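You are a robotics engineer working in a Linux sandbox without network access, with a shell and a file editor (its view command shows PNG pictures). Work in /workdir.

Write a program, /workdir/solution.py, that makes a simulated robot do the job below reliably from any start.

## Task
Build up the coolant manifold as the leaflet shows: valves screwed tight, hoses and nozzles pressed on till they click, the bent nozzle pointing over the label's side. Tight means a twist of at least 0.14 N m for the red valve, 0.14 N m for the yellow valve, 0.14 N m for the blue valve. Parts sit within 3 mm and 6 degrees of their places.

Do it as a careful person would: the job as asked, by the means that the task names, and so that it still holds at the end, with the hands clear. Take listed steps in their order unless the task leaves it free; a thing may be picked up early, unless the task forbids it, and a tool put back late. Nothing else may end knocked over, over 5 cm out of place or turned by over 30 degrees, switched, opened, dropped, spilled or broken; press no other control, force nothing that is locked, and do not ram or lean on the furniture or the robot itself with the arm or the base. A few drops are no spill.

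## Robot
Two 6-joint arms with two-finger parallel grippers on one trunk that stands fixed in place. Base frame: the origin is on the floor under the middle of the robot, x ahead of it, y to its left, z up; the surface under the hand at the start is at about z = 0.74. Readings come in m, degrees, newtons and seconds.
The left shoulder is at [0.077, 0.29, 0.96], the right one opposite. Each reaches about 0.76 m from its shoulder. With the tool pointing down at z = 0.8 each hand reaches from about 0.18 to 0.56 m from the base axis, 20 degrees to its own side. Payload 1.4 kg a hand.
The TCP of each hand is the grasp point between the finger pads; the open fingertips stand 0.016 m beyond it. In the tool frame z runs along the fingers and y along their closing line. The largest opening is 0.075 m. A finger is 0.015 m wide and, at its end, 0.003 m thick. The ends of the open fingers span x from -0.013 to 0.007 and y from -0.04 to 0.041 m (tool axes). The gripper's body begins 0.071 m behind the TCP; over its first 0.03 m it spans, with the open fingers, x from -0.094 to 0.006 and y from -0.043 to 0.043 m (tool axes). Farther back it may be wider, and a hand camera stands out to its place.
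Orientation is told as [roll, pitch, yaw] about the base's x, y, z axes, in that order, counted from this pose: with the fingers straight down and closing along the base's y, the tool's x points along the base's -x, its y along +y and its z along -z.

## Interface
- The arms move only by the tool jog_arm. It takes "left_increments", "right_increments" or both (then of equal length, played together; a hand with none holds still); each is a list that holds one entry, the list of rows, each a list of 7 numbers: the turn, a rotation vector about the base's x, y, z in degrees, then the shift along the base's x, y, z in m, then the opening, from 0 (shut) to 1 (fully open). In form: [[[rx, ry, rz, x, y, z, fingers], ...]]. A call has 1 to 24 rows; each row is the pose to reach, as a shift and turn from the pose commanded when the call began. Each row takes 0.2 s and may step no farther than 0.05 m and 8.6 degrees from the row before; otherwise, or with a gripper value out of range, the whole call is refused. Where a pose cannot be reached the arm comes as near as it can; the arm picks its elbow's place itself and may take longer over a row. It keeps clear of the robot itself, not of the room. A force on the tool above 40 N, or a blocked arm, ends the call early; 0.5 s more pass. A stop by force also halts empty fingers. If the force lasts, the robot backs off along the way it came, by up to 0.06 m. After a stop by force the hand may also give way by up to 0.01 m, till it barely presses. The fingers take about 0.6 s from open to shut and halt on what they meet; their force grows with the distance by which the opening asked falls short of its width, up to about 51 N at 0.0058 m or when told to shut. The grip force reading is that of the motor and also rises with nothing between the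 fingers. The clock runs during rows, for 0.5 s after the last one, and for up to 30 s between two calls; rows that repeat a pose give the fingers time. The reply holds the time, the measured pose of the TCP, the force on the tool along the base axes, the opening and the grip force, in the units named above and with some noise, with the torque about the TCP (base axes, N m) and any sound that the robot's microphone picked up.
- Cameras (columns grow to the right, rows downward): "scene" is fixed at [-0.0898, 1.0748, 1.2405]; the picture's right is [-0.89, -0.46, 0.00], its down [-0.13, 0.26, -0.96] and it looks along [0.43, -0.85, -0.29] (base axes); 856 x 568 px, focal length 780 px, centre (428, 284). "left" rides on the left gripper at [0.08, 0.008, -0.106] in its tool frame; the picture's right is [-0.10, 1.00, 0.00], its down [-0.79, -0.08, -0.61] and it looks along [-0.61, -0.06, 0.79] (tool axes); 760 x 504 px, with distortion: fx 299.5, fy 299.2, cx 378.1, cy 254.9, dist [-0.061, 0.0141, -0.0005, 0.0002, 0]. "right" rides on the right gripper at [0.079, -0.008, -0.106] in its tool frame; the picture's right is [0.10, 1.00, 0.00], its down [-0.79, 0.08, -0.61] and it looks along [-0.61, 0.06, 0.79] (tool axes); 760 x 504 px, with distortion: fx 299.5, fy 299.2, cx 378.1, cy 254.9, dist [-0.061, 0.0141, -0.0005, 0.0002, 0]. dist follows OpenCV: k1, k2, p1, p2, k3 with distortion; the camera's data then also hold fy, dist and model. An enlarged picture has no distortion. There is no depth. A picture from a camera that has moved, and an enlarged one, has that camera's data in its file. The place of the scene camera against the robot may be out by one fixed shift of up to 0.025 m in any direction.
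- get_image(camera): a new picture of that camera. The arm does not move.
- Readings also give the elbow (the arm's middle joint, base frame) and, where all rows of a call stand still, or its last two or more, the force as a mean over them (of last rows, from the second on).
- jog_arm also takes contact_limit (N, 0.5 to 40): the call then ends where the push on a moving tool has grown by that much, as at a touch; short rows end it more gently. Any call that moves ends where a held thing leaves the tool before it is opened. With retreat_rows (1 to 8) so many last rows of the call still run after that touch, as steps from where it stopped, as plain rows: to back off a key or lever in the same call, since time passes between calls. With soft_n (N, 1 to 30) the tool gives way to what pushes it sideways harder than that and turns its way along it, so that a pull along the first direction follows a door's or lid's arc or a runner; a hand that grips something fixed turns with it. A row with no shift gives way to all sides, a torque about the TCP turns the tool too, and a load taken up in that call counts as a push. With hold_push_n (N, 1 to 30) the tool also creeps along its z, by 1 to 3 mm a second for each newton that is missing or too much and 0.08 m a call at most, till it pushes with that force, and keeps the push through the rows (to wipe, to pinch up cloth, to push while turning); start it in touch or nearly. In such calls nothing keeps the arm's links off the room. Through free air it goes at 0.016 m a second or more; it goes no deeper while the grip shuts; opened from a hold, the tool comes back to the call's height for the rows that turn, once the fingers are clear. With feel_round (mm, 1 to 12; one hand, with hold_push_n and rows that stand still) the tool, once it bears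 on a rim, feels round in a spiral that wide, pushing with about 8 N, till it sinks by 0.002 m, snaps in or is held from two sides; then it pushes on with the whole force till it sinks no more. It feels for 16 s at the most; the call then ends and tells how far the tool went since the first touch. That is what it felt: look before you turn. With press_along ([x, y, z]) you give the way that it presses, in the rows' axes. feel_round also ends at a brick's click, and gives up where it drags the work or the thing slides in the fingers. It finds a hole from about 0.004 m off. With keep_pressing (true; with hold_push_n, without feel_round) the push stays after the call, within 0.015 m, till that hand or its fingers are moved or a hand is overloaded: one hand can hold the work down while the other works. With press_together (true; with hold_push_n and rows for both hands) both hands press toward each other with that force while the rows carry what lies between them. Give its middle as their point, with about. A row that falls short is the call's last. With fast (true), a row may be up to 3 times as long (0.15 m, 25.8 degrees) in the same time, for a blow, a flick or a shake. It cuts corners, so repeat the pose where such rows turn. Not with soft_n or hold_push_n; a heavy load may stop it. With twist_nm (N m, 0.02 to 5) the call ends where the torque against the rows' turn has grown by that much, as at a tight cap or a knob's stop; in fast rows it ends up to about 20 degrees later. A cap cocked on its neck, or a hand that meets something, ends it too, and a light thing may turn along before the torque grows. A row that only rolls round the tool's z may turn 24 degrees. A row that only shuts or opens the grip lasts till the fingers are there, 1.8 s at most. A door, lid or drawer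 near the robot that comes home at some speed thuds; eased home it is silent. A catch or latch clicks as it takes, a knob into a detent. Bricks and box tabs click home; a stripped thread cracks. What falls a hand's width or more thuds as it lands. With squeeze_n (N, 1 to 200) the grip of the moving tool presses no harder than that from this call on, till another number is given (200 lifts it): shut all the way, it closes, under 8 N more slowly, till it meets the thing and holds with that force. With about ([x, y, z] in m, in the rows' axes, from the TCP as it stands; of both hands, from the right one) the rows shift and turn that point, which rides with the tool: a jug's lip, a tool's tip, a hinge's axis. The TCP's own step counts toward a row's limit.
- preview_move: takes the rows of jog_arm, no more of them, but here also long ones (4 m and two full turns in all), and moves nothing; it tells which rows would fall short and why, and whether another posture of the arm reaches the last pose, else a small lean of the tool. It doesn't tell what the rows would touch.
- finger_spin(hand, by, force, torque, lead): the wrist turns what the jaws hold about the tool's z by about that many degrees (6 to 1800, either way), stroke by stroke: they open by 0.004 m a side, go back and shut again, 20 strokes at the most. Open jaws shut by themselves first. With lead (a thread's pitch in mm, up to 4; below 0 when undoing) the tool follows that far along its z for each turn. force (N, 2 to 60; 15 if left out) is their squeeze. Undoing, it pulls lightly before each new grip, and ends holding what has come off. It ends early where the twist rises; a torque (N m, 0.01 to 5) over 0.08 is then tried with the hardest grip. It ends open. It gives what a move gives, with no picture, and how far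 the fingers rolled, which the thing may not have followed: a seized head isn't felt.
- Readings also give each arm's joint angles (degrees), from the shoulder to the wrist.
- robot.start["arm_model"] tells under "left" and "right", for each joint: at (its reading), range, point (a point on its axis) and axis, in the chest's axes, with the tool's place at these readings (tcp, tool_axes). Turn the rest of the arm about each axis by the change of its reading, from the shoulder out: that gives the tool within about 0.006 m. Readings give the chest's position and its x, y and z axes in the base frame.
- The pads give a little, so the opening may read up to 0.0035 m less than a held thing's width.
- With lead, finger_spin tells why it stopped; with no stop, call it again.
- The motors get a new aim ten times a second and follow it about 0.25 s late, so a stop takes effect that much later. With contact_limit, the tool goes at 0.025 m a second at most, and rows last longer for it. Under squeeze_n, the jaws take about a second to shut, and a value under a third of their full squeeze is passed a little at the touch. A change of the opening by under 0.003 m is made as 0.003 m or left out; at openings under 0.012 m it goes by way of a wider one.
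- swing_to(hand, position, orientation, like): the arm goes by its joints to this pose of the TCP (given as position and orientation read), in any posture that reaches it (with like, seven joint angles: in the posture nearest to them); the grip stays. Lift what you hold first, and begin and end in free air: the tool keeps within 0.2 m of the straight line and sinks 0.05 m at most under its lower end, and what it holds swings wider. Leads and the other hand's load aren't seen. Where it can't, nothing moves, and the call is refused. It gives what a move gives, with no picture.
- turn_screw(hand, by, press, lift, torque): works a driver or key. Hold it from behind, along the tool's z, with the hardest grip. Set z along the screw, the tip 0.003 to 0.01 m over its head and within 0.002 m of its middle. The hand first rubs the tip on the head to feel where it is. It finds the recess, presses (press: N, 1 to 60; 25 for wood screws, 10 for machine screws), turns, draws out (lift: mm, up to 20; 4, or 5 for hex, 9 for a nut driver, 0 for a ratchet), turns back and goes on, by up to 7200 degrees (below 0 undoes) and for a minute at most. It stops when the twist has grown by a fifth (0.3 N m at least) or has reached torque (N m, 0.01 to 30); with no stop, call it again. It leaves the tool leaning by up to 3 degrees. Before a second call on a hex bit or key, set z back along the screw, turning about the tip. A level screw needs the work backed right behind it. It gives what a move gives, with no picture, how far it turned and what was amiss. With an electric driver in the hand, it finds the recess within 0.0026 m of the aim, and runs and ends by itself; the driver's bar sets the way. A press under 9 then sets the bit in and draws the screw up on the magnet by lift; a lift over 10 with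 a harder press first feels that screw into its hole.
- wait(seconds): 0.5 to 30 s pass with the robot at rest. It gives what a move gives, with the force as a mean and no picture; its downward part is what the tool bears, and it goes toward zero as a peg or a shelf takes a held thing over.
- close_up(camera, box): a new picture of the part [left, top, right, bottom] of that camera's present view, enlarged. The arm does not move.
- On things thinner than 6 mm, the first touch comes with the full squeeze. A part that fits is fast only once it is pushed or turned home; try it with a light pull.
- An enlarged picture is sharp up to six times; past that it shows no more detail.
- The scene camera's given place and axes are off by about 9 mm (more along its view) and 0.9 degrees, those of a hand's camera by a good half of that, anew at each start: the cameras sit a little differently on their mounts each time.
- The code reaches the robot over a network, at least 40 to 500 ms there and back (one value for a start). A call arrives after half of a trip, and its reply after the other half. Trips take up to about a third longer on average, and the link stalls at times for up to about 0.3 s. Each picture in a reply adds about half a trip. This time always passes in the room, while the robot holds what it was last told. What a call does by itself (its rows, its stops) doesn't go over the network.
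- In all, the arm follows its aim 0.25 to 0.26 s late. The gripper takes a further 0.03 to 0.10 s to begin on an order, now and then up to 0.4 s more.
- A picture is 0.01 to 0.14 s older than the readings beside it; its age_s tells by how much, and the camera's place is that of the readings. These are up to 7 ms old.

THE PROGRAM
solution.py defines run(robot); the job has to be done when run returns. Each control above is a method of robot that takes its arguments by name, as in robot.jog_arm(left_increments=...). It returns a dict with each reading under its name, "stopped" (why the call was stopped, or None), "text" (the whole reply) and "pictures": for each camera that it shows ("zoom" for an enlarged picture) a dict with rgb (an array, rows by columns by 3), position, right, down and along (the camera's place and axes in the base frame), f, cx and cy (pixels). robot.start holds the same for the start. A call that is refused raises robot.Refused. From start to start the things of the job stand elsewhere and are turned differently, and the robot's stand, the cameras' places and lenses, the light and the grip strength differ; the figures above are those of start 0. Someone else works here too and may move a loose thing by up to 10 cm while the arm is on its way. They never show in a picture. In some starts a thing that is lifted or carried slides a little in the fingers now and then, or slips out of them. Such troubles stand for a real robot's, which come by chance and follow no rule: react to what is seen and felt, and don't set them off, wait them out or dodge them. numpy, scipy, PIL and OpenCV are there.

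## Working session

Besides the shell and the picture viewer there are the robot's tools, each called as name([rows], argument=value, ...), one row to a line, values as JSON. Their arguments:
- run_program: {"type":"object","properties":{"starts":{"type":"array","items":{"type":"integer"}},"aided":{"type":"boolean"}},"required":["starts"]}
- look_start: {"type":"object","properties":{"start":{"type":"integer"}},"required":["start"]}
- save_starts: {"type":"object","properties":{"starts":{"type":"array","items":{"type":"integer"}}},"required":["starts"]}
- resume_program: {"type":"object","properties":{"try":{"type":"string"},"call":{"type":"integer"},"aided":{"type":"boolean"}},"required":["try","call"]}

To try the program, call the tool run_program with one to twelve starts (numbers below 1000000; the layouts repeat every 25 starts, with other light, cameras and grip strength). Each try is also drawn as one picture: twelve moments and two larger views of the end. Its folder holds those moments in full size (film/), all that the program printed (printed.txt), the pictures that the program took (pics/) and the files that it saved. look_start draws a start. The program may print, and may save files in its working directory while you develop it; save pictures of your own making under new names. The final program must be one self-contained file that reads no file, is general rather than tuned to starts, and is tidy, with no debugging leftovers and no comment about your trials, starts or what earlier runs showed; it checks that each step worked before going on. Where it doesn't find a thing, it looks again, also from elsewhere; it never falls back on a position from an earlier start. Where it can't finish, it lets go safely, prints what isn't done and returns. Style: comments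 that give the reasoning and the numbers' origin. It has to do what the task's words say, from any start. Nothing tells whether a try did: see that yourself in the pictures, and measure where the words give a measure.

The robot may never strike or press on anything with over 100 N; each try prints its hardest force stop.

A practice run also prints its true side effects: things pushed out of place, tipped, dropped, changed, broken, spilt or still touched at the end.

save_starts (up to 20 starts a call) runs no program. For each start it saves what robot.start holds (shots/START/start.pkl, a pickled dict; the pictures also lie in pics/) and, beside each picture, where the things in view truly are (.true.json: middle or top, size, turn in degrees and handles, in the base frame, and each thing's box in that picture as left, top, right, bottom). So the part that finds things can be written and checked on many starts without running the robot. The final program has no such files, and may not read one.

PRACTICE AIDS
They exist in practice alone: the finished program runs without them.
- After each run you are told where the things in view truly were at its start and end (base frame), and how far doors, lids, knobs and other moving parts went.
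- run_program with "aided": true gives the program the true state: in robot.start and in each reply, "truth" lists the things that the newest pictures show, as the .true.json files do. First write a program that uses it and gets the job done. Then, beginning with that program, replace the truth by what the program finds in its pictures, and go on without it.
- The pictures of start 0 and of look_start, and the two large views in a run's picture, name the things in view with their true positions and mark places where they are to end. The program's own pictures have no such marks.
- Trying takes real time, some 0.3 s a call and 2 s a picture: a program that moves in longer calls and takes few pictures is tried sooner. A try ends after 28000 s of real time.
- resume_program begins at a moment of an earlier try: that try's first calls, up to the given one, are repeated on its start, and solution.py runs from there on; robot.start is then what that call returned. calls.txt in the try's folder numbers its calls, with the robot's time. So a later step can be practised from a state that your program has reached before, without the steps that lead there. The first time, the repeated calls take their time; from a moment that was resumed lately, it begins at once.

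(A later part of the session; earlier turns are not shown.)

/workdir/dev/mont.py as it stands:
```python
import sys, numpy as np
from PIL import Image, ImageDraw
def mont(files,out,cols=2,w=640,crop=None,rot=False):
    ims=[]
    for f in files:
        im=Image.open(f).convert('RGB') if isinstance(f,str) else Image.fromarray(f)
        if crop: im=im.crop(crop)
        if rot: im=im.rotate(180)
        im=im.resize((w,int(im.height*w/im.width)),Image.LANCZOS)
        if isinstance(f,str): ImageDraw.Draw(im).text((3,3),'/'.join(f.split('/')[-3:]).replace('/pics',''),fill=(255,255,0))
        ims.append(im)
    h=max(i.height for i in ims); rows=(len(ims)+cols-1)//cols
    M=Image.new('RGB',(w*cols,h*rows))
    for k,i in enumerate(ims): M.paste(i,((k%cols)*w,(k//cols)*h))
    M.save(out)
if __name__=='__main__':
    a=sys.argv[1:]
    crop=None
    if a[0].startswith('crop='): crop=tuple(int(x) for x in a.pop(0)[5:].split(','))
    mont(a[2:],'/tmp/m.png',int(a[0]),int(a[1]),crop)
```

```bash
cd /workdir/runs; awk '/next jet/{p=1} p' 048_start204/out.txt | cut -c1-170 | grep -v "  seat"; echo; awk '/next jet/{p=1} p' 048_start210/out.txt | cut -c1-170 | head -30;  echo; awk '/next medium/{p=1} p' 048_start213/out.txt | cut -c1-170 | head -40
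```

```text
[529 935s] next jet nozzle 9.6 0.7
[531 941s] sight jet nozzle True [0.81 1.   1.  ] [ 3.7 -1.5  0.1] tilt 103 z 748.1
[531 941s] pick jet nozzle right cost 11.3 gap 0.036 slant -12 lean 70 q [-13.  60.  80.  39. -35. 112.]
[534 945s]   down [ 0.  -0.7 -0.6]  [-0.5  0.8 -0.1]
[535 946s]   down [ 0.9 -1.   3.1]  [-2.   0.9  0.4]
[537 949s]   down [ 1.   1.1 -1.2]  [-2.1 -0.2  0.8]
[538 950s]   shut 0.0211 0.022 [ 1.2  1.2 -0.8] [-1.4  0.2  0.1]
[539 952s] STOP stopped in row 7 (right hand): the held thing left the tool; the commanded pose is now the measured one [-14.  54.  76.  52. -37. 109.]
[539 952s] TROUBLE the jet nozzle is not in the fingers
[544 960s] found jet nozzle [ 535.65 -239.5   747.65] [ -6.68  39.45 -74.07] [  0.86   0.96 238.19]
[544 960s] next jet nozzle 21.4 0.7
[546 965s] sight jet nozzle True [0.8 1.  1. ] [3.4 0.1 0.2] tilt 103 z 747.8
[546 965s] pick jet nozzle right cost 25.6 gap 0.036 slant -23 lean 70 q [ -8.  69.  63.  56. -40. 115.]
[549 969s]   down [ 0.8 -0.4  2. ]  [0.4 0.1 1. ]
[550 971s]   down [-3.9  0.  -5.7]  [-2.6  1.2  1.6]
[552 973s]   down [ 1.1 -1.  -0.5]  [-2.1 -0.3  1.8]
[553 974s]   shut 0.0186 0.022 [0.8 0.2 1.4] [-2.7  1.6  1.4]
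[554 976s] STOP stopped in row 8 (right hand): the held thing left the tool; the commanded pose is now the measured one [-10.  64.  58.  70. -41. 112.]
[554 976s] TROUBLE the jet nozzle is not in the fingers
[559 984s] found jet nozzle [582.58 -34.26 748.16] [ 31.49 200.26 -77.81] [  0.73   0.95 203.13]
[559 984s] next jet nozzle None 15.2
[561 989s] doubt [0.44 1.   0.08]
[561 989s] sight jet nozzle False [0.44 1.   0.08] [-2.4  2.7  0.3] tilt 102 z 748.5
[561 989s] TROUBLE the jet nozzle is not where it was
[564 995s] travel missed [-0.46  0.16 -1.68  0.5  -0.09 -0.16]
[567 997s] found jet nozzle [583.43 -31.43 747.53] [ 0.85  2.83 -0.62] [  0.78   1.   304.33]
[567 997s] next jet nozzle None 21.8
[570 1007s] travel missed [-0.45 -0.44  1.55 -1.44  0.1  -0.  ]
[573 1009s] doubt [0. 0. 0.]
[573 1009s] sight jet nozzle False [0. 0. 0.] [0. 0. 0.] tilt 104 z 747.5
[573 1009s] TROUBLE the jet nozzle is not where it was
[575 1017s] travel missed [ 0.92 -1.31  2.04 -0.72  0.34  0.39]
[579 1021s] travel missed [-0.25  1.68 -3.09  0.9   0.05 -0.23]
[582 1023s] found jet nozzle [582.85 -30.28 747.38] [-0.58  1.15 -0.16] [  0.81   0.93 273.1 ]
[582 1023s] next jet nozzle None 17.0
[583 1028s] travel missed [-0.24  1.46 -1.54  1.02 -0.11 -0.58]
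[586 1031s] sight jet nozzle True [0.78 0.96 0.58] [ 0.3 -1.  -0.9] tilt 103 z 746.4
[586 1031s] pick jet nozzle right cost 19.6 gap 0.036 slant 23 lean 75 q [ 20.  77.  37.  37. -24.   5.]
[587 1033s]   down [-0.1 -0.   0.5]  [-1.2 -0.6 -0.1]
[588 1034s]   down [-2.3 -0.5 -3.9]  [-3.3 -0.7  0.3]
[590 1036s]   down [ 1.5 -0.5  1.8]  [-2.5 -1.3  2. ]
[591 1038s]   shut 0.0189 0.022 [3.6 0.5 2.5] [-0.6  0.2  0.5]
[592 1040s] lay jet nozzle [330.   -80.   748.34] heading -60 q [ 33.  32. 120.  22. -30. -86.]
[593 1045s] STOP stopped in row 11 (right hand): the held thing left the tool; the commanded pose is now the measured one [ 18.  -8.  91.  22. -26.   6.]
[593 1045s] TROUBLE the jet nozzle is not in the fingers
[601 1057s] travel missed [-0.06 -1.22  2.5  -2.12  0.23 -0.02]
[604 1059s] found jet nozzle [439.38 322.53 748.44] [   5.33  412.53 -464.3 ] [  0.83   0.88 170.05]
[605 1063s] Traceback (most recent call last):
  File "solution.py", line 2168, in run
    try: go(Rec(robot))
         ~~^^^^^^^^^^^^
  File "solution.py", line 2186, in go
    try: J.build()
         ~~~~~~~^^
  File "solution.py", line 2109, in build
    raise Trouble('the %s could not be fitted' % kind.name)
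devsol.Trouble: the jet nozzle could not be fitted


[453 891s] next jet nozzle None 10.8
[455 900s] travel missed [ 0.19  0.97 -0.54 -1.99  0.15  0.5 ]
[458 902s] doubt [0.64 0.96 1.  ]
[458 902s] sight jet nozzle True [0.66 0.97 1.  ] [ 4.5  0.6 -3.7] tilt 104 z 743.7
[458 902s] pick jet nozzle right cost 15.4 gap 0.036 slant 23 lean 55 q [  2.  81.  40.   7. -10.  22.]
[461 907s]   down [2.9 0.1 6. ]  [-5.4  0.3  1.5]
[462 909s]   down [-2.2 -0.6 -4.4]  [-2.8  0.6  0.8]
[464 912s]   down [ 0.2 -0.1  0.8]  [-1.3 -0.6  1.2]
[465 913s]   shut 0.0 0.022 [3.2 2.  4.2] [1.  0.2 2.8]
[467 916s] TROUBLE the fingers missed the jet nozzle
[467 916s] next jet nozzle None 15.2
[469 918s] doubt [0.61 0.96 1.  ]
[469 918s] sight jet nozzle True [0.66 0.96 1.  ] [ 9.   7.9 -0.6] tilt 104 z 743.2
[469 918s] TROUBLE the jet nozzle lies otherwise than it seemed to
[469 918s] next jet nozzle None None
[469 918s] TROUBLE no hand can get at the jet nozzle
[469 918s] next jet nozzle None None
[469 918s] TROUBLE no hand can get at the jet nozzle
[469 918s] next jet nozzle None None
[469 918s] TROUBLE no hand can get at the jet nozzle
[469 918s] next jet nozzle None None
[469 918s] TROUBLE no hand can get at the jet nozzle
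[469 918s] next jet nozzle None None
[469 918s] TROUBLE no hand can get at the jet nozzle
[469 918s] next jet nozzle None None
[469 918s] TROUBLE no hand can get at the jet nozzle
[469 918s] next jet nozzle None None
[469 918s] TROUBLE no hand can get at the jet nozzle
[469 918s] next jet nozzle None None
[469 918s] TROUBLE no hand can get at the jet nozzle

[401 757s] next medium hose 29.5 9.6
[403 762s] sight medium hose True [0.74 0.83 1.  ] [ 5.5 -4.1 -2.9] tilt 89 z 747.0
[403 762s] pick medium hose right cost 13.8 gap 0.036 slant -30 lean 45 q [ -7.  73.  54.   9. -29. -66.]
[405 766s]   down [0.5 0.3 1.6]  [ 4.1 -0.3  0. ]
[406 767s]   down [-3.7  0.9 -5.3]  [-0.5 -0.4  1.1]
[407 768s]   down [0.9 0.4 0.7]  [-4.1  0.8  0.3]
[408 770s]   shut 0.0 0.022 [ 6.  -2.   7.3] [-1.6 -0.7  1.8]
[410 772s] TROUBLE the fingers missed the medium hose
[410 772s] next medium hose 31.1 13.0
[412 774s] doubt [-0.93  0.06  0.99]
[412 774s] sight medium hose False [-0.93  0.06  0.99] [-12.3  15.5   0.1] tilt 90 z 747.0
[412 774s] TROUBLE the medium hose is not where it was
[435 810s] found medium hose [645.92 551.93 751.37] [-95.59 872.01   4.41] [ 0.56  0.58 26.17]
[435 810s] next medium hose 30.9 15.2
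[437 816s] doubt [0.69 0.15 1.  ]
[437 816s] sight medium hose False [0.72 0.24 1.  ] [ 13.  -22.1  -4.5] tilt 69 z 746.8
[437 816s] TROUBLE the medium hose is not where it was
[443 826s] found medium hose [837.58 154.93 751.9 ] [ 191.66 -397.      0.53] [ 0.94  0.57 75.24]
[443 826s] next medium hose None None
[443 826s] TROUBLE no hand can get at the medium hose
[443 826s] next medium hose None None
[443 826s] TROUBLE no hand can get at the medium hose
[443 826s] next medium hose None None
[443 826s] TROUBLE no hand can get at the medium hose
[443 826s] next medium hose None None
[443 826s] TROUBLE no hand can get at the medium hose
[443 826s] next medium hose None None
[443 826s] TROUBLE no hand can get at the medium hose
[444 831s] Traceback (most recent call last):
  File "solution.py", line 2168, in run
    try: go(Rec(robot))
         ~~^^^^^^^^^^^^
  File "solution.py", line 2186, in go
    try: J.build()
         ~~~~~~~^^
  File "solution.py", line 2109, in build
    raise Trouble('the %s could not be fitted' % kind.name)
devsol.Trouble: the medium hose could not be fitted
```

```bash
cd /workdir/runs; for s in 201 210 213 204 217 202 207 220; do echo "== $s"; grep -E "\] pick|shut|TROUBLE|left the tool|early" 048_start$s/out.txt | grep -v " turn " | cut -c1-125 | awk '/pick/{printf "%s | ", $0; next} {print}' | sed -E 's/q \[[^]]*\]//; s/\[[0-9]+ [0-9]+s\]   shut/shut/' | cut -c1-150 | grep -E "TROUBLE|left the|early|slant -?(1[5-9]|[2-9][0-9])|shut 0.0[01]|lean 90 .*0.0[456]"; done
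```

```text
== 201
[113 271s] pick yellow valve left cost 5.9 gap 0.0418 slant -24 lean 95  | shut 0.0 0.0278 [ 1.7  0.1 -4.2] [-1.1  0.4 -0.1]
[122 285s] TROUBLE the fingers missed the yellow valve
[124 287s] TROUBLE the yellow valve is not where it was
[130 300s] TROUBLE the yellow valve lies otherwise than it seemed to
[133 310s] pick yellow valve right cost 22.9 gap 0.036 slant 36 lean 110  | shut 0.0201 0.022 [1.1 1.  0.9] [-2.7 -2.   1. ]
[549 1119s] pick bent nozzle right cost 9.3 gap 0.036 slant -29 lean 100  | shut 0.0205 0.022 [ 1.5 -0.1 -0.6] [ 0.7 -0.9  2. ]
== 210
[59 119s] STOP stopped in row 8 (left hand): the held thing left the tool; the commanded pose is now the measured one [-30.  
[59 119s] TROUBLE the red valve is not in the fingers
[458 902s] pick jet nozzle right cost 15.4 gap 0.036 slant 23 lean 55  | shut 0.0 0.022 [3.2 2.  4.2] [1.  0.2 2.8]
[467 916s] TROUBLE the fingers missed the jet nozzle
[469 918s] TROUBLE the jet nozzle lies otherwise than it seemed to
[469 918s] TROUBLE no hand can get at the jet nozzle
[469 918s] TROUBLE no hand can get at the jet nozzle
[469 918s] TROUBLE no hand can get at the jet nozzle
[469 918s] TROUBLE no hand can get at the jet nozzle
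[469 918s] TROUBLE no hand can get at the jet nozzle
[469 918s] TROUBLE no hand can get at the jet nozzle
[469 918s] TROUBLE no hand can get at the jet nozzle
[469 918s] TROUBLE no hand can get at the jet nozzle
== 213
[145 290s] STOP stopped in row 16 (left hand): the held thing left the tool; the commanded pose is now the measured one [-58.
[145 290s] TROUBLE the yellow valve is not in the fingers
[403 762s] pick medium hose right cost 13.8 gap 0.036 slant -30 lean 45  | shut 0.0 0.022 [ 6.  -2.   7.3] [-1.6 -0.7  1.8]
[410 772s] TROUBLE the fingers missed the medium hose
[412 774s] TROUBLE the medium hose is not where it was
[437 816s] TROUBLE the medium hose is not where it was
[443 826s] TROUBLE no hand can get at the medium hose
[443 826s] TROUBLE no hand can get at the medium hose
[443 826s] TROUBLE no hand can get at the medium hose
[443 826s] TROUBLE no hand can get at the medium hose
[443 826s] TROUBLE no hand can get at the medium hose
== 204
[130 273s] pick yellow valve left cost 11.3 gap 0.0358 slant -18 lean 60  | shut 0.0264 0.0278 [-0.2 -0.8 -1.9] [-2.3  0.9  0.6]
[389 734s] TROUBLE the short hose is not in the fingers
[460 835s] TROUBLE the medium hose is not where it was
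[468 848s] pick medium hose right cost 17.1 gap 0.036 slant -29 lean 45  | shut 0.0208 0.022 [ 1.4 -0.1 -1.8] [-4.   0.8  2.6]
[539 952s] STOP stopped in row 7 (right hand): the held thing left the tool; the commanded pose is now the measured one [-14.
[539 952s] TROUBLE the jet nozzle is not in the fingers
[546 965s] pick jet nozzle right cost 25.6 gap 0.036 slant -23 lean 70  | shut 0.0186 0.022 [0.8 0.2 1.4] [-2.7  1.6  1.4]
[554 976s] STOP stopped in row 8 (right hand): the held thing left the tool; the commanded pose is now the measured one [-10.
[554 976s] TROUBLE the jet nozzle is not in the fingers
[561 989s] TROUBLE the jet nozzle is not where it was
[573 1009s] TROUBLE the jet nozzle is not where it was
[586 1031s] pick jet nozzle right cost 19.6 gap 0.036 slant 23 lean 75  | shut 0.0189 0.022 [3.6 0.5 2.5] [-0.6  0.2  0.5]
[593 1045s] STOP stopped in row 11 (right hand): the held thing left the tool; the commanded pose is now the measured one [ 1
[593 1045s] TROUBLE the jet nozzle is not in the fingers
== 217
[247 493s] STOP stopped in row 8 (left hand): the held thing left the tool; the commanded pose is now the measured one [-18. 
[247 493s] TROUBLE the blue valve is not in the fingers
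[261 520s] STOP stopped in row 10 (left hand): the held thing left the tool; the commanded pose is now the measured one [-53.
[261 520s] TROUBLE the blue valve is not in the fingers
== 202
[49 68s] early medium hose 2.590187771997315 12.420756931896012
[53 94s] pick medium hose right cost 4.3 gap 0.036 slant 18 lean 60  | shut 0.0209 0.022 [-0.5 -0.2 -1. ] [-3.1 -1.2  2.4]
[489 870s] TROUBLE the medium hose does not go onto its seat
== 207
[49 72s] early jet nozzle 0.9712095243808111 8.350204791919602
[224 484s] pick blue valve right cost 9.8 gap 0.0418 slant -30 lean 95  | shut 0.0266 0.0278 [0.5 1.1 0.5] [-2.  -2.1  0.4]
[408 823s] TROUBLE the medium hose is not where it was
[463 910s] STOP stopped in row 8 (left hand): the held thing left the tool; the commanded pose is now the measured one [-52. 
[463 910s] TROUBLE the jet nozzle is not in the fingers
[554 1060s] TROUBLE the fan nozzle no longer stands on its seat
== 220
[345 709s] pick short hose left cost 15.1 gap 0.036 slant -18 lean 75  | shut 0.0211 0.022 [ 0.9 -0.5 -1.4] [-2.5  1.5  1. ]
[388 776s] TROUBLE the medium hose is not where it was
[533 1014s] pick bent nozzle right cost 15.0 gap 0.036 slant 18 lean 65  | shut 0.02 0.022 [ 0.1 -0.7  0. ] [-1.1 -0.1  1. ]
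```

```bash
cd /workdir/dev; cat world.py
```

```text
from parts import *
#BEGIN
def solid(x, y, z, radius=0.0):
    """A box (ranges in mm) whose sides are grown by radius; with no extent in x and y it is a cylinder."""
    low, high = np.array([x, y, z], float).T / 1000
    return pose(p=(low + high) / 2), (high - low) / 2, radius / 1000


def cylinder(z0, z1, radius, y=0.0):
    return solid((0, 0), (y, y), (z0, z1), radius)


def solids_of(kind, T):
    length = kind.length * 1000
    own = {'valve': [cylinder(9, 23, 13.9), cylinder(23, 49, 12.2), cylinder(0, 61, 7)],
           'hose': [cylinder(0, length - 16, 11), cylinder(0, length, 7)],
           'nozzle': [cylinder(0, 17, 11), cylinder(0, length, 6.5)]}[kind.family]
    if not kind.round:
        own.append(solid((0, 0), (-13, 13), (27, 43), 3) if kind.colour == 'yellow' else solid((-18, 0), (0, 0), (25, 34), 4))
    return [(T @ frame, half, radius) for frame, half, radius in own]


MANIFOLD_SOLIDS = ([solid((-19.5, 19.5), (-105, 105), (-20, BLOCK_TOP)), solid((-23.5, 23.5), (-129, 129), (-20, 3)),
                    solid((-15, 15), (-123, 123), (-20, 6)), solid((-8, 8), (-113, -105), (-20, 22))]
                   + [cylinder(0, RING_TOP, RING_RADIUS, port[1] * 1000) for port in PORTS.values()])
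STAND = solid((-300, 165), (-500, 500), (0, 900))


def distance_to(solids, P):
    nearest = np.full(P.shape[:-1], 1.0)
    for frame, half, radius in solids:
        d = np.abs((P - frame[:3, 3]) @ frame[:3, :3]) - half
        across = np.hypot(np.maximum(d[..., 0], 0), np.maximum(d[..., 1], 0)) + np.minimum(np.maximum(d[..., 0], d[..., 1]), 0) - radius
        nearest = np.minimum(nearest, np.hypot(np.maximum(across, 0), np.maximum(d[..., 2], 0)) + np.minimum(np.maximum(across, d[..., 2]), 0))
    return nearest


def hand_balls(gap):
    """The hand as balls (x, y, z, radius) in the tool frame; the fingers' balls are points on their faces."""
    balls = []
    for back in (0, 7, 15, 24, 35, 50, 70, 87):
        edge, thick = np.interp(back, [0, 35, 70], [-11, -42, -94]), 3.5 + 0.2 * back + 0.0015 * back ** 2
        for x in np.linspace(6, edge, 3 + back // 15):
            balls += [(x, side * (gap * 500 + out), 16 - back, 0) for side in (-1, 1) for out in (0, thick)]
    balls += [(x, y, -86, 18) for x in (-80, -44, -8) for y in (-30, 0, 30)]
    balls += [(-44, 0, -125, 42), (-44, 0, -175, 42), (20, 0, -122, 13), (50, 0, -118, 13), (85, 0, -112, 21)]
    return np.array(balls) / 1000


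def wrist_balls(hand, T):
    """The wrist as balls in the base frame, for tool poses T: its tilt motor stands 88 mm out from the hand's axis."""
    centre = T[..., :3, 3] + T[..., :3, :3] @ WRIST_IN_TOOL
    across = unit(np.cross(UP, centre - [0.06, 0.3 * SIDE[hand], 0]))
    out = unit(np.cross(T[..., :3, 2], across))
    back = np.cross(out, across)
    places = [centre + a * out + b * back for a, b in ((0.042, 0), (0.068, 0), (0.02, 0.07))]
    return np.stack(places, -2), np.array([0.042, 0.042, 0.054])


class Clutter:
    """A height map of all that stands on the bench and is neither the manifold nor a part."""
    CELL, CORNER, SHAPE = 0.0025, np.array([0.15, -0.7]), (320, 560)
    LEVELS = np.r_[0.016, 0.024, np.arange(0.035, 0.3, 0.03)]

    def __init__(self):
        self.grid = self.CORNER + self.CELL * np.stack(np.indices(self.SHAPE), -1)
        self.votes = np.zeros(self.SHAPE + (4,), np.float32)
        self.distances = None

    def add(self, view, known, weight=1.0):
        """A cell is taken where the picture shows no bench both at its foot and 10 mm over it."""
        C = view.camera
        bench = np.maximum(view.map('bench'), known)
        level = np.median(view.smooth[::4, ::4, 1][view.map('bench')[::4, ::4] > 0.5].tolist() or [120])
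        paper = view.map('wood') < 0.5
        paper = (paper & (view.smooth.min(2) > 1.15 * level)).astype(np.float32)
        free, usable = 0, 1
        for height in (0.001, 0.011):
            P = apply(inv(C), np.concatenate([self.grid, np.full(self.SHAPE + (1,), TABLE + height)], -1))
            uv = view.project(P)
            inside = view.inside(uv, 2) & (P[..., 2] > 0.55 * np.linalg.norm(P, axis=-1))
            free = np.maximum(free, inside * (sample(view.map('bench'), uv) > 0.5))
            usable = usable * inside * (sample(known, uv) == 0)
        usable = np.maximum(usable, free)
        steep = weight * usable * ((C[2, 3] - TABLE) / np.linalg.norm(P, axis=-1)) ** 4
        taken = 1 - free
        self.votes += np.stack([2 * free, taken, taken * sample(view.map('wood'), uv), taken * sample(paper, uv)], -1) * steep[..., None]
        self.distances = None

    def forget(self, points):
        """Clear the cells under a part that was taken for clutter before it was found."""
        mask = np.zeros(self.SHAPE, np.uint8)
        draw(mask, ((points[:, :2] - self.CORNER) / self.CELL)[:, ::-1])
        self.votes[(grown(mask, 4) > 0) & (self.votes[..., 2] < 0.5 * self.votes[..., 1])] = 0
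        self.distances = None

    def heights(self):
        free, taken, wood, paper = np.moveaxis(self.votes, -1, 0)
        solid_ = cv2.morphologyEx((taken > free).astype(np.uint8), cv2.MORPH_OPEN, np.ones((3, 3), np.uint8))
        share = lambda votes: cv2.blur(votes * solid_, (9, 9)) / (cv2.blur(taken * solid_, (9, 9)) + 1e-9)
        heights = np.where(share(wood) > 0.3, 0.016, 0.035) * solid_
        heights[cv2.distanceTransform(solid_, cv2.DIST_L2, 5) * self.CELL > 0.022] += 0.008
        sheet = cv2.morphologyEx((solid_ * share(paper) > 0.3).astype(np.uint8), cv2.MORPH_OPEN, np.ones((9, 9), np.uint8))
        sheet[self.grid[..., 0] < 0.5] = 0
        behind = np.maximum.accumulate(grown(sheet, 4) & grown(solid_, 0), 0)
        return np.maximum(heights, np.minimum(1.4 * self.CELL * behind.cumsum(0), 0.29))

    def distance(self, P):
        if self.distances is None:
            heights = self.heights()
            self.distances = np.stack([cv2.distanceTransform((heights <= below).astype(np.uint8), cv2.DIST_L2, 5)
                                       for below in np.r_[0, self.LEVELS[:-1] + 1e-4]], -1) * self.CELL - self.CELL
        i, j = np.moveaxis(np.clip(np.round((P[..., :2] - self.CORNER) / self.CELL), 0, np.array(self.SHAPE) - 1).astype(int), -1, 0)
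        across, over = np.minimum(self.distances[i, j], 1), (P[..., 2:] - TABLE - self.LEVELS).astype(np.float32)
        return np.where((across > 0) & (over > 0), np.hypot(across, over), np.maximum(across, over)).min(-1)


class World:
    def __init__(self, calibration):
        self.calibration, self.clutter = calibration, Clutter()
        self.loose, self.placed, self.built = {}, {}, {}

    @property
    def manifold(self):
        return self.calibration.manifold

    def supposing(self, loose=(), built=()):
        """The same world with some parts put elsewhere or fitted."""
        other = copy.copy(self)
        other.built = {**self.built, **dict(built)}
        other.loose = {kind: T for kind, T in {**self.loose, **dict(loose)}.items() if kind not in other.built}
        return other

    def fixed_body(self):
        return MANIFOLD + [piece for kind, T in self.built.items() for piece in placed(kind.body, T)]

    def solids(self, without=()):
        M = self.manifold
        things = [(kind, M @ T) for kind, T in {**self.built, **self.placed}.items()] + list(self.loose.items())
        return ([STAND] + [(M @ frame, half, radius) for frame, half, radius in MANIFOLD_SOLIDS]
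                + [piece for kind, T in things if kind not in without for piece in solids_of(kind, T)])

    def distance(self, P, without=()):
        """From points to the nearest thing on the bench, or 0.06 where nothing is nearer than that."""
        nearest = np.minimum(self.clutter.distance(P), 0.11)
        flat, out = P.reshape(-1, 3), nearest.reshape(-1)
        for piece in self.solids(without):
            reach = np.abs(piece[0][:3, :3]) @ (piece[1] + [piece[2], piece[2], 0]) + 0.08
            near = np.nonzero((np.abs(flat - piece[0][:3, 3]) < reach).all(1))[0]
            out[near] = np.minimum(out[near], distance_to([piece], flat[near]))
        return nearest

    def clearance(self, arm, T, balls, without=(), floor=True):
        """The least room round the wrist and these balls of the hand, for each tool pose."""
        wrist, radii = wrist_balls(arm.hand, T)
        P = np.concatenate([apply(T, balls[:, :3]), wrist], -2)
        nearest = self.distance(P, without)
        return ((np.minimum(nearest, P[..., 2] - TABLE) if floor else nearest) - np.r_[balls[:, 3], radii]).min(-1)

    def route(self, arm, goal, balls, without=()):
        """Joint waypoints to the goal that keep 30 mm from everything, except as they leave and arrive."""
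        start, lift = arm.q, np.array([0, -1.0, 0, 0, 0, 0])
        high = np.array([0, -10, 95, 20, 0, 0])
        routes = [[goal]] + [[(start + goal) / 2 + angle * lift, goal] for angle in (8, 16, 26)]
        routes += [[start + a * lift, goal + b * lift, goal] for a, b in ((8, 8), (4, 18), (18, 4), (18, 18), (30, 30), (45, 45))]
        for keep in ([1, 0, 0, 0, 1, 1], [1, 0, 0, 1, 1, 1], [1, 0.5, 0.5, 0.5, 1, 1]):
            routes.append([high + keep * (start - high), high + keep * (goal - high), goal])
        best = None
        for route in routes:
            T = arm.fk(subdivide(arm.hand, [start] + route, 0.015, 6))
            room = self.clearance(arm, T, balls, without)
            gone = np.r_[0, np.cumsum(np.linalg.norm(np.diff(T[:, :3, 3], axis=0), axis=1))]
            needed = np.minimum(0.03, np.minimum(0.7 * room[0] + 0.15 * gone, 0.7 * room[-1] + 0.15 * (gone[-1] - gone)))
            spare = (room - needed)[1:-1].min(initial=1.0)
            if best is None or spare > best[0]:
                best = spare, route
            if spare >= 0:
                break
        return best[1]
```

```bash
cd /workdir/runs; awk -F'[][ ]' '$2>=108 && $2<=140' 048_start201/out.txt | cut -c1-160; echo;  awk -F'[][ ]' '$2>=418 && $2<=510' 048_start202/out.txt | cut -c1-140 | grep -v "  seat" | head -70; echo; awk -F'[][ ]' '$2>=536 && $2<=600' 048_start207/out.txt | cut -c1-140
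```

```text
[109 259s]   seat 0.68 [ 2.5 -0.2 -1.7 -0.1 -0.   0.3] [0.4 0.2 0.3]
[109 259s] gauge [0.84 0.67] [ 0.  -0.   0.1] [ 0.  -0.   0.1] tilt 1.5 turn 30.0
[110 262s] next yellow valve None 5.1
[113 271s] sight yellow valve True [0.82 0.88 1.  ] [ 3.6  3.3 -4.3] tilt 98 z 747.6
[113 271s] pick yellow valve left cost 5.9 gap 0.0418 slant -24 lean 95 q [-25.  68.  55.  33.   2. -93.]
[116 276s]   down [ 1.1 -0.4  1.8]  [-3.1  0.3  0.7]
[117 278s]   down [-2.1 -0.5  1.3]  [-1.6  1.3  0.8]
[119 281s]   down [ 7.  -3.6  5.5]  [-3.4  1.3  1.9]
[120 282s]   shut 0.0 0.0278 [ 1.7  0.1 -4.2] [-1.1  0.4 -0.1]
[122 285s] TROUBLE the fingers missed the yellow valve
[122 285s] next yellow valve None 5.2
[124 287s] doubt [-1.    0.    0.67]
[124 287s] sight yellow valve False [-1.    0.    0.67] [-7.2 16.3  0. ] tilt 98 z 747.6
[124 287s] TROUBLE the yellow valve is not where it was
[128 294s] found yellow valve [640.84  10.8  752.25] [37.86 -4.05  4.69] [  0.62   0.79 245.83]
[128 294s] next yellow valve 33.3 13.8
[130 300s] sight yellow valve True [0.75 0.91 1.  ] [ 6.8 -3.5 -5.6] tilt 97 z 746.7
[130 300s] TROUBLE the yellow valve lies otherwise than it seemed to
[130 300s] next yellow valve None 26.9
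[133 310s] sight yellow valve True [0.75 0.97 0.59] [-2.8  1.2  0.3] tilt 97 z 747.0
[133 310s] pick yellow valve right cost 22.9 gap 0.036 slant 36 lean 110 q [ 24.  74.  51.  18.  -3. 102.]
[136 315s]   down [0.5 0.6 1.8]  [-2.9 -0.4  0.4]
[137 317s]   down [0.7 1.4 1.8]  [-2.8 -0.9  0.3]
[139 320s]   down [1.1 1.1 1.1]  [-2.1 -2.2  0.4]
[140 321s]   shut 0.0201 0.022 [1.1 1.  0.9] [-2.7 -2.   1. ]

[419 790s]   at 14 [ 1.64  1.08 15.01] [-1.2  0.4 -0.1] 
[421 792s]   at 14 [ 0.11  1.24 13.55] [-1.4 -1.4  0.6] 
[422 794s]   at 8 [ 0.9   0.49 11.83] [-3.9 -0.3  3.5] 
[423 795s]   at 3 [ 0.89  0.59 11.32] [-5.5 -2.7  5.6] 
[424 796s]   at -1 [ 1.08  0.61 10.22] [-12.4  -5.3  11.6] 
[425 798s]   nudged 2 [ 1.09  2.03 11.42] [-8.6 -4.2 12.6] 
[426 799s]   nudged 4 [ 1.68  1.22 11.66] [-8.7 -4.7 12.7] 
[427 799s]   in? [ 1.39  1.31 12.32]
[431 804s]   at 16 [-1.6  -0.39 17.6 ] [ 0.5 -0.7 -0.9] 
[434 807s]   at 14 [ 0.37 -0.71 13.05] [-2.4 -1.4  0. ] 
[435 808s]   at 8 [ 1.15 -1.19 10.96] [-3.3 -1.4  2.2] 
[436 810s]   at 3 [ 0.4  -0.49 10.24] [-7.1 -4.5  5.7] 
[437 811s]   at -1 [ 0.35 -0.38  8.87] [-13.3  -7.4  12.5] 
[438 812s]   nudged 2 [ 2.   -1.57 10.31] [-9.5 -4.  13.9] 
[439 814s]   nudged 4 [ 1.96 -1.51 10.39] [-9.8 -4.3 13.4] 
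[440 814s]   in? [ 1.34 -1.15 10.98]
[442 816s]   at 16 [ 0.45  0.69 16.28] [-1.   0.6 -1.8] 
[445 819s]   at 14 [-1.95 -0.45 13.53] [ 0.6  0.1 -1. ] 
[447 822s]   at 14 [ 1.45  1.66 17.3 ] [ 2.1  1.3 -0.1] 
[449 824s]   at 14 [-1.92 -0.21 12.87] [ 1.8  1.8 -0.7] 
[450 826s]   at 8 [ 0.    1.72 11.92] [-1.9 -0.8  3.5] 
[451 827s]   at 3 [ 0.18  0.83 11.25] [-5.6 -2.6  7. ] 
[452 828s]   at -1 [ 1.16 -0.33 10.27] [-11.8  -4.9  13.9] 
[453 830s]   nudged 2 [ 0.72  0.86 10.97] [-9.6 -4.1 11.6] 
[454 831s]   nudged 4 [ 0.52  0.94 10.97] [-8.2 -3.9 10.7] 
[455 831s]   in? [ 1.08  0.01 11.94]
[459 836s]   at 16 [-2.44 -0.91 15.74] [-0.8 -0.1 -1.6] 
[462 839s]   at 14 [ 0.48  2.15 13.45] [-2.6 -1.8 -0.1] 
[464 841s]   at 14 [ 0.75  0.02 12.56] [-1.8 -1.2  0.3] 
[465 843s]   at 8 [-0.04  0.5  11.21] [-2.4 -2.5  1.9] 
[466 844s]   at 3 [ 0.23  0.48 10.52] [-7.8 -4.2  6.5] 
[467 845s]   at -1 [0.45 0.75 9.53] [-13.4  -6.1  12.3] 
[468 846s]   nudged 2 [ 0.04  2.33 10.73] [-7.8 -3.1 11.8] 
[469 848s]   nudged 4 [ 0.75  1.22 10.78] [-9.2 -4.3 13.7] 
[470 848s]   in? [ 0.27  0.67 11.66]
[474 853s]   at 16 [-1.04 -0.75 15.07] [-1.   0.6 -1.1] 
[477 856s]   at 14 [-0.33  1.17 15.6 ] [-0.9  0.3 -2.2] 
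[479 858s]   at 14 [-1.9   0.68 14.41] [-0.8  0.8 -1.3] 
[481 861s]   at 14 [-1.42 -0.26 14.73] [ 0.1  1.2 -1.7] 
[482 862s]   at 8 [ 0.35  0.38 11.19] [-4.1 -0.4  2.5] 
[483 863s]   at 3 [ 0.54  0.51 10.6 ] [-7.1 -1.9  5.9] 
[484 864s]   at -1 [0.66 0.58 9.9 ] [-13.9  -5.1  13.6] 
[485 866s]   nudged 2 [ 1.1   1.79 11.38] [-8.5 -3.3 12.5] 
[486 867s]   nudged 4 [ 1.21  1.59 11.5 ] [-8.7 -3.3 12.8] 
[487 867s]   in? [ 0.76  0.4  11.93]
[489 870s] TROUBLE the medium hose does not go onto its seat
[489 870s] lay medium hose [ 390.   -160.    751.01] heading 120 q [ 43.  47. 108.  33.  34. -75.]
[493 882s]   laid [ 1.  -0.4  2.2] [-2.  -2.5  0.8]
[496 886s] next medium hose 1.6 0.2
[498 888s] sight medium hose True [0.8  0.93 1.  ] [ 0.8 -0.5 -1.4] tilt 90 z 752.2
[498 888s] pick medium hose right cost 1.7 gap 0.036 slant 0 lean 55 q [ 42.  47. 107.  34.  34. -75.]
[500 891s]   down [-0.8 -0.2 -0.1]  [-0.6 -0.5  1.2]
[501 892s]   down [2.  2.3 0.6]  [-1.4  0.   1.9]
[502 894s]   down [-0.5 -0.3 -0.7]  [-1.  -0.8  0.6]
[503 895s]   shut 0.0212 0.022 [ 0.7  0.3 -1.1] [-0.9  0.1  2.4]
[505 897s] held medium hose 0.98 [ 0.5 -0.  -0.4  0.1  1.   0. ] gap 0.0212
[505 897s] put medium hose [0.17] [40.]
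[507 903s]   at 24 [-1.43 -0.4  23.  ] [0.6 0.4 0.3] 
[508 903s] held medium hose 0.91 [ 0.3 -0.   0.   0.1  0.  -0. ] gap 0.0212
[510 906s]   at 16 [-0.29  0.08 15.4 ] [0.4 0.6 0.4] 

[536 1030s]   pressed 18 [-1.38  1.04 -8.85] [3.5 2.1 0.1] click 0.0209
[538 1033s] above fan nozzle left 25.0 -50.0 -100.0 -50.0
[542 1044s]   seat 0.85 [ 0.3  0.1  0.6 -0.1  0.1  0.1] [0.3 0.3 0.4]
[542 1044s] gauge [0.71 0.64] [-0.4  0.5  0.3] [-0.  -0.  -0.3] tilt 0.9 turn 40.7
[546 1050s]   seat 0.89 [-0.2 -1.8 -1.3 -0.  -0.  -0.1] [0.3 0.2 0.4]
[546 1050s] gauge [0.7 0.5] [-0.3  0.5  0. ] [ 0.   0.  -0.2] tilt 0.4 turn 37.0
[550 1056s]   shut 0.0211 turn -37.0 [-0.09 -1.3   2.35]
[554 1060s]   seat 0.98 [-0.1  0.1 -0.2 -0.  -0.  -0. ] [0.1 0.1 0.2]
[554 1060s] gauge failed 0.10975609756097561 -0.9524196
[554 1060s] TROUBLE the fan nozzle no longer stands on its seat
[558 1072s] travel missed [-0.14  0.95 -2.78  0.62  0.29 -0.12]
[561 1074s] found fan nozzle [474.54 -29.74 893.92] [-1.31 -0.47  5.86] [  0.82   0.99 264.17]
[561 1074s] above fan nozzle right 20.0 75.0 -25.0 100.0
[563 1078s]   seat 0.85 [-9.6  5.2  0.6  0.2  0.4  1.7] [0.2 0.9 0.7]
[563 1078s] gauge [0.92 0.73] [-0.3 -0.4  2.2] [-0.2  0.   1.7] tilt 1.6 turn 3.0
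[566 1082s]   seat 0.8 [-3.3 -1.8  0.2 -0.1  0.   0.5] [0.4 1.  0.9]
[566 1082s] gauge [0.84 0.47] [-0.3 -0.2  1.1] [-0.2  0.   0.9] tilt 2.1 turn 2.9
[570 1088s]   shut 0.0209 turn -2.9 [1.42 0.42 1.21]
[572 1091s]   pressed 14 [ 0.6  -0.63 -0.77] [-2.3  0.   3.9]  0.0209
[573 1093s]   pressed 18 [ 0.95 -1.52 -0.65] [0.3 0.9 8.1]  0.0209
[574 1095s]   pressed 22 [ 0.97 -1.12 -0.63] [-1.8 -0.8  5.1]  0.0209
[575 1098s]   pressed 26 [ 0.7  -0.19 -0.77] [-1.6 -0.7  6.6]  0.0209
[576 1099s] STOP stopped in row 6 (right hand): the arm was blocked; the commanded pose is now the measured one [ 31.  49.  56.  63. -12. -3
[576 1099s]   pressed 30 [ 0.36 -0.75 -1.73] [-0.6 -0.1  6.5]  0.0209
[578 1102s]   pulled 2.1 [-1.7 -1.7 -8.6]  0.0209
[582 1107s]   seat 0.75 [ 1.1  1.8 -1.1  0.1  0.5 -0.7] [0.3 0.7 0.6]
[582 1107s] gauge [0.84 0.5 ] [-0.3 -1.   0.8] [-0.  -0.   0.1] tilt 0.9 turn -0.3
[583 1109s] next bent nozzle 8.9 0.5
[585 1114s] doubt [0.82 0.99 1.  ]
[585 1114s] sight bent nozzle True [0.82 0.99 1.  ] [-0.2 -0.9  2. ] tilt 101 z 751.1
[585 1114s] pick bent nozzle right cost 8.7 gap 0.036 slant 12 lean 80 q [-13.  53.  88.  60. -13.   1.]
[587 1117s]   down [-0.1  0.3 -1.3]  [0.9 0.  0.2]
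[588 1119s]   down [ 0.5 -0.6  1.4]  [-0.2  0.3  1. ]
[590 1121s]   down [-0.8  0.1 -0.4]  [ 1.9 -0.6 -1. ]
[591 1123s]   shut 0.0211 0.022 [-0.6  0.2 -0.4] [ 1.3 -1.5  0. ]
[593 1125s] held bent nozzle 0.99 [-0.3  1.  -0.7  0.1  0.9 -0.1] gap 0.0211
[593 1125s] put bent nozzle [1.9] [270.]
[594 1129s] travel missed [ 0.21 -0.07  0.05  1.67  0.16  0.39]
[598 1134s]   at 24 [ 0.94  0.7  24.72] [-1.8 -0.2  0.1] 
[599 1134s] held bent nozzle 0.9 [ 0.6 -0.   0.   0.3  0.  -0. ] gap 0.0211
[599 1134s]   seat 0.89 [ 1.6 13.9 -1.1  0.7 -0.2  0.1] [0.4 0.2 0.1]
```

```bash
cd /workdir/runs; awk -F'[][ ]' '$2>=400 && $2<=419' 048_start202/out.txt | cut -c1-140; ls 048_start202/v41* 048_start202/v42* 048_start202/v43* 048_start201/v1[123]*; rm -f /tmp/m.png; python3 ../dev/mont.py 3 500 048_start201/v113_sight.jpg 048_start201/v124_sight.jpg 048_start201/v130_sight.jpg $(ls 048_start202/v4[01]*_held.jpg | tail -3) 048_start202/v427_seat.jpg 048_start207/v546_gauge.jpg 048_start207/v554_gauge.jpg; awk '$1>=114 && $1<=122' 048_start201/lags.txt
```

```text
[402 771s]   at 16 [ 0.63  0.21 15.99] [-1.3 -1.5  0.5] 
[403 771s] held medium hose 0.92 [-0.1 -0.  -0.  -0.1  0.  -0. ] gap 0.0212
[403 771s]   seat 0.94 [ 1.3 -0.8 -0.3  0.3  0.3  0.1] [0.5 0.3 0.3]
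[405 774s]   at 14 [-0.37  0.58 13.76] [-0.8  0.2 -0.2] 
[406 775s]   at 8 [ 0.88  1.05 10.27] [-5.  -2.1  2.5] 
[407 777s]   at 3 [0.83 0.54 9.36] [-7.6 -1.8  6.4] 
[408 778s]   at -1 [0.95 0.91 8.77] [-11.5  -6.4  12.6] 
[409 779s]   nudged 2 [ 1.7   0.74 10.22] [-7.7 -3.7 11.1] 
[410 781s]   nudged 4 [ 1.56  1.35 10.32] [-8.3 -3.6 12.3] 
[411 781s]   seat 0.96 [-1.   0.7 -0.3  0.7  0.1 -0.2] [0.5 0.3 0.3]
[411 781s]   in? [ 0.9   1.28 10.51]
[414 785s]   at 16 [-1.45 -0.6  17.64] [ 0.2 -0.3 -1.3] 
[415 785s]   seat 0.93 [ 0.1 -2.   2.2 -0.5  0.3  0.4] [0.5 0.3 0.2]
[417 788s]   at 14 [ 1.18  0.26 15.22] [-1.  -0.8  1. ] 
[419 790s]   at 14 [ 1.64  1.08 15.01] [-1.2  0.4 -0.1] 
048_start201/v113_sight.jpg
048_start201/v124_sight.jpg
048_start201/v126_search.jpg
048_start201/v128_search.jpg
048_start201/v130_sight.jpg
048_start201/v133_sight.jpg
048_start202/v411_seat.jpg
048_start202/v415_seat.jpg
048_start202/v427_seat.jpg
048_start202/v432_seat.jpg
114 left 18.2 2.1 0 0.26 1.43 0.44 -0.93 -1.61 -0.58 -25.2 63.7 59.4 30.1 2.2 -92.4
115 left 15.7 2.3 0 0.25 1.7 -1.12 1.24 -1.08 0.88 -25.2 63.4 56.1 33.2 1.0 -91.8
116 left 15.1 2.3 0 0.26 1.71 -0.76 0.99 1.25 0.67 -25.2 63.7 55.8 33.5 1.7 -91.6
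117 left 11.5 1.5 0 0.25 1.89 -0.73 -1.98 0.83 -0.83 -25.2 65.9 55.7 30.5 2.1 -92.3
118 left 19.9 1.9 0 0.21 2.29 -0.75 -0.67 -1.45 -0.46 -25.1 66.7 55.7 26.9 1.7 -92.8
119 left 33.6 5.1 0 0.23 2.46 -0.7 3.05 -1.45 0.98 -25.1 67.8 53.5 28.6 1.6 -92.1
120 left 21.4 2.8 0 0.2 1.19 0.56 0.74 -1.24 0.61 -25.1 69.1 52.2 30.9 1.3 -91.7
121 left 29.1 4.6 0 0.19 1.16 0.87 2.36 -1.1 0.59 -25.1 69.1 51.9 29.3 1.2 -91.7
122 left 24.5 1.4 0 -0.23 -1.42 -2.26 3.21 0.95 -1.03 -25.3 62.0 52.1 35.7 1.7 -92.1
```

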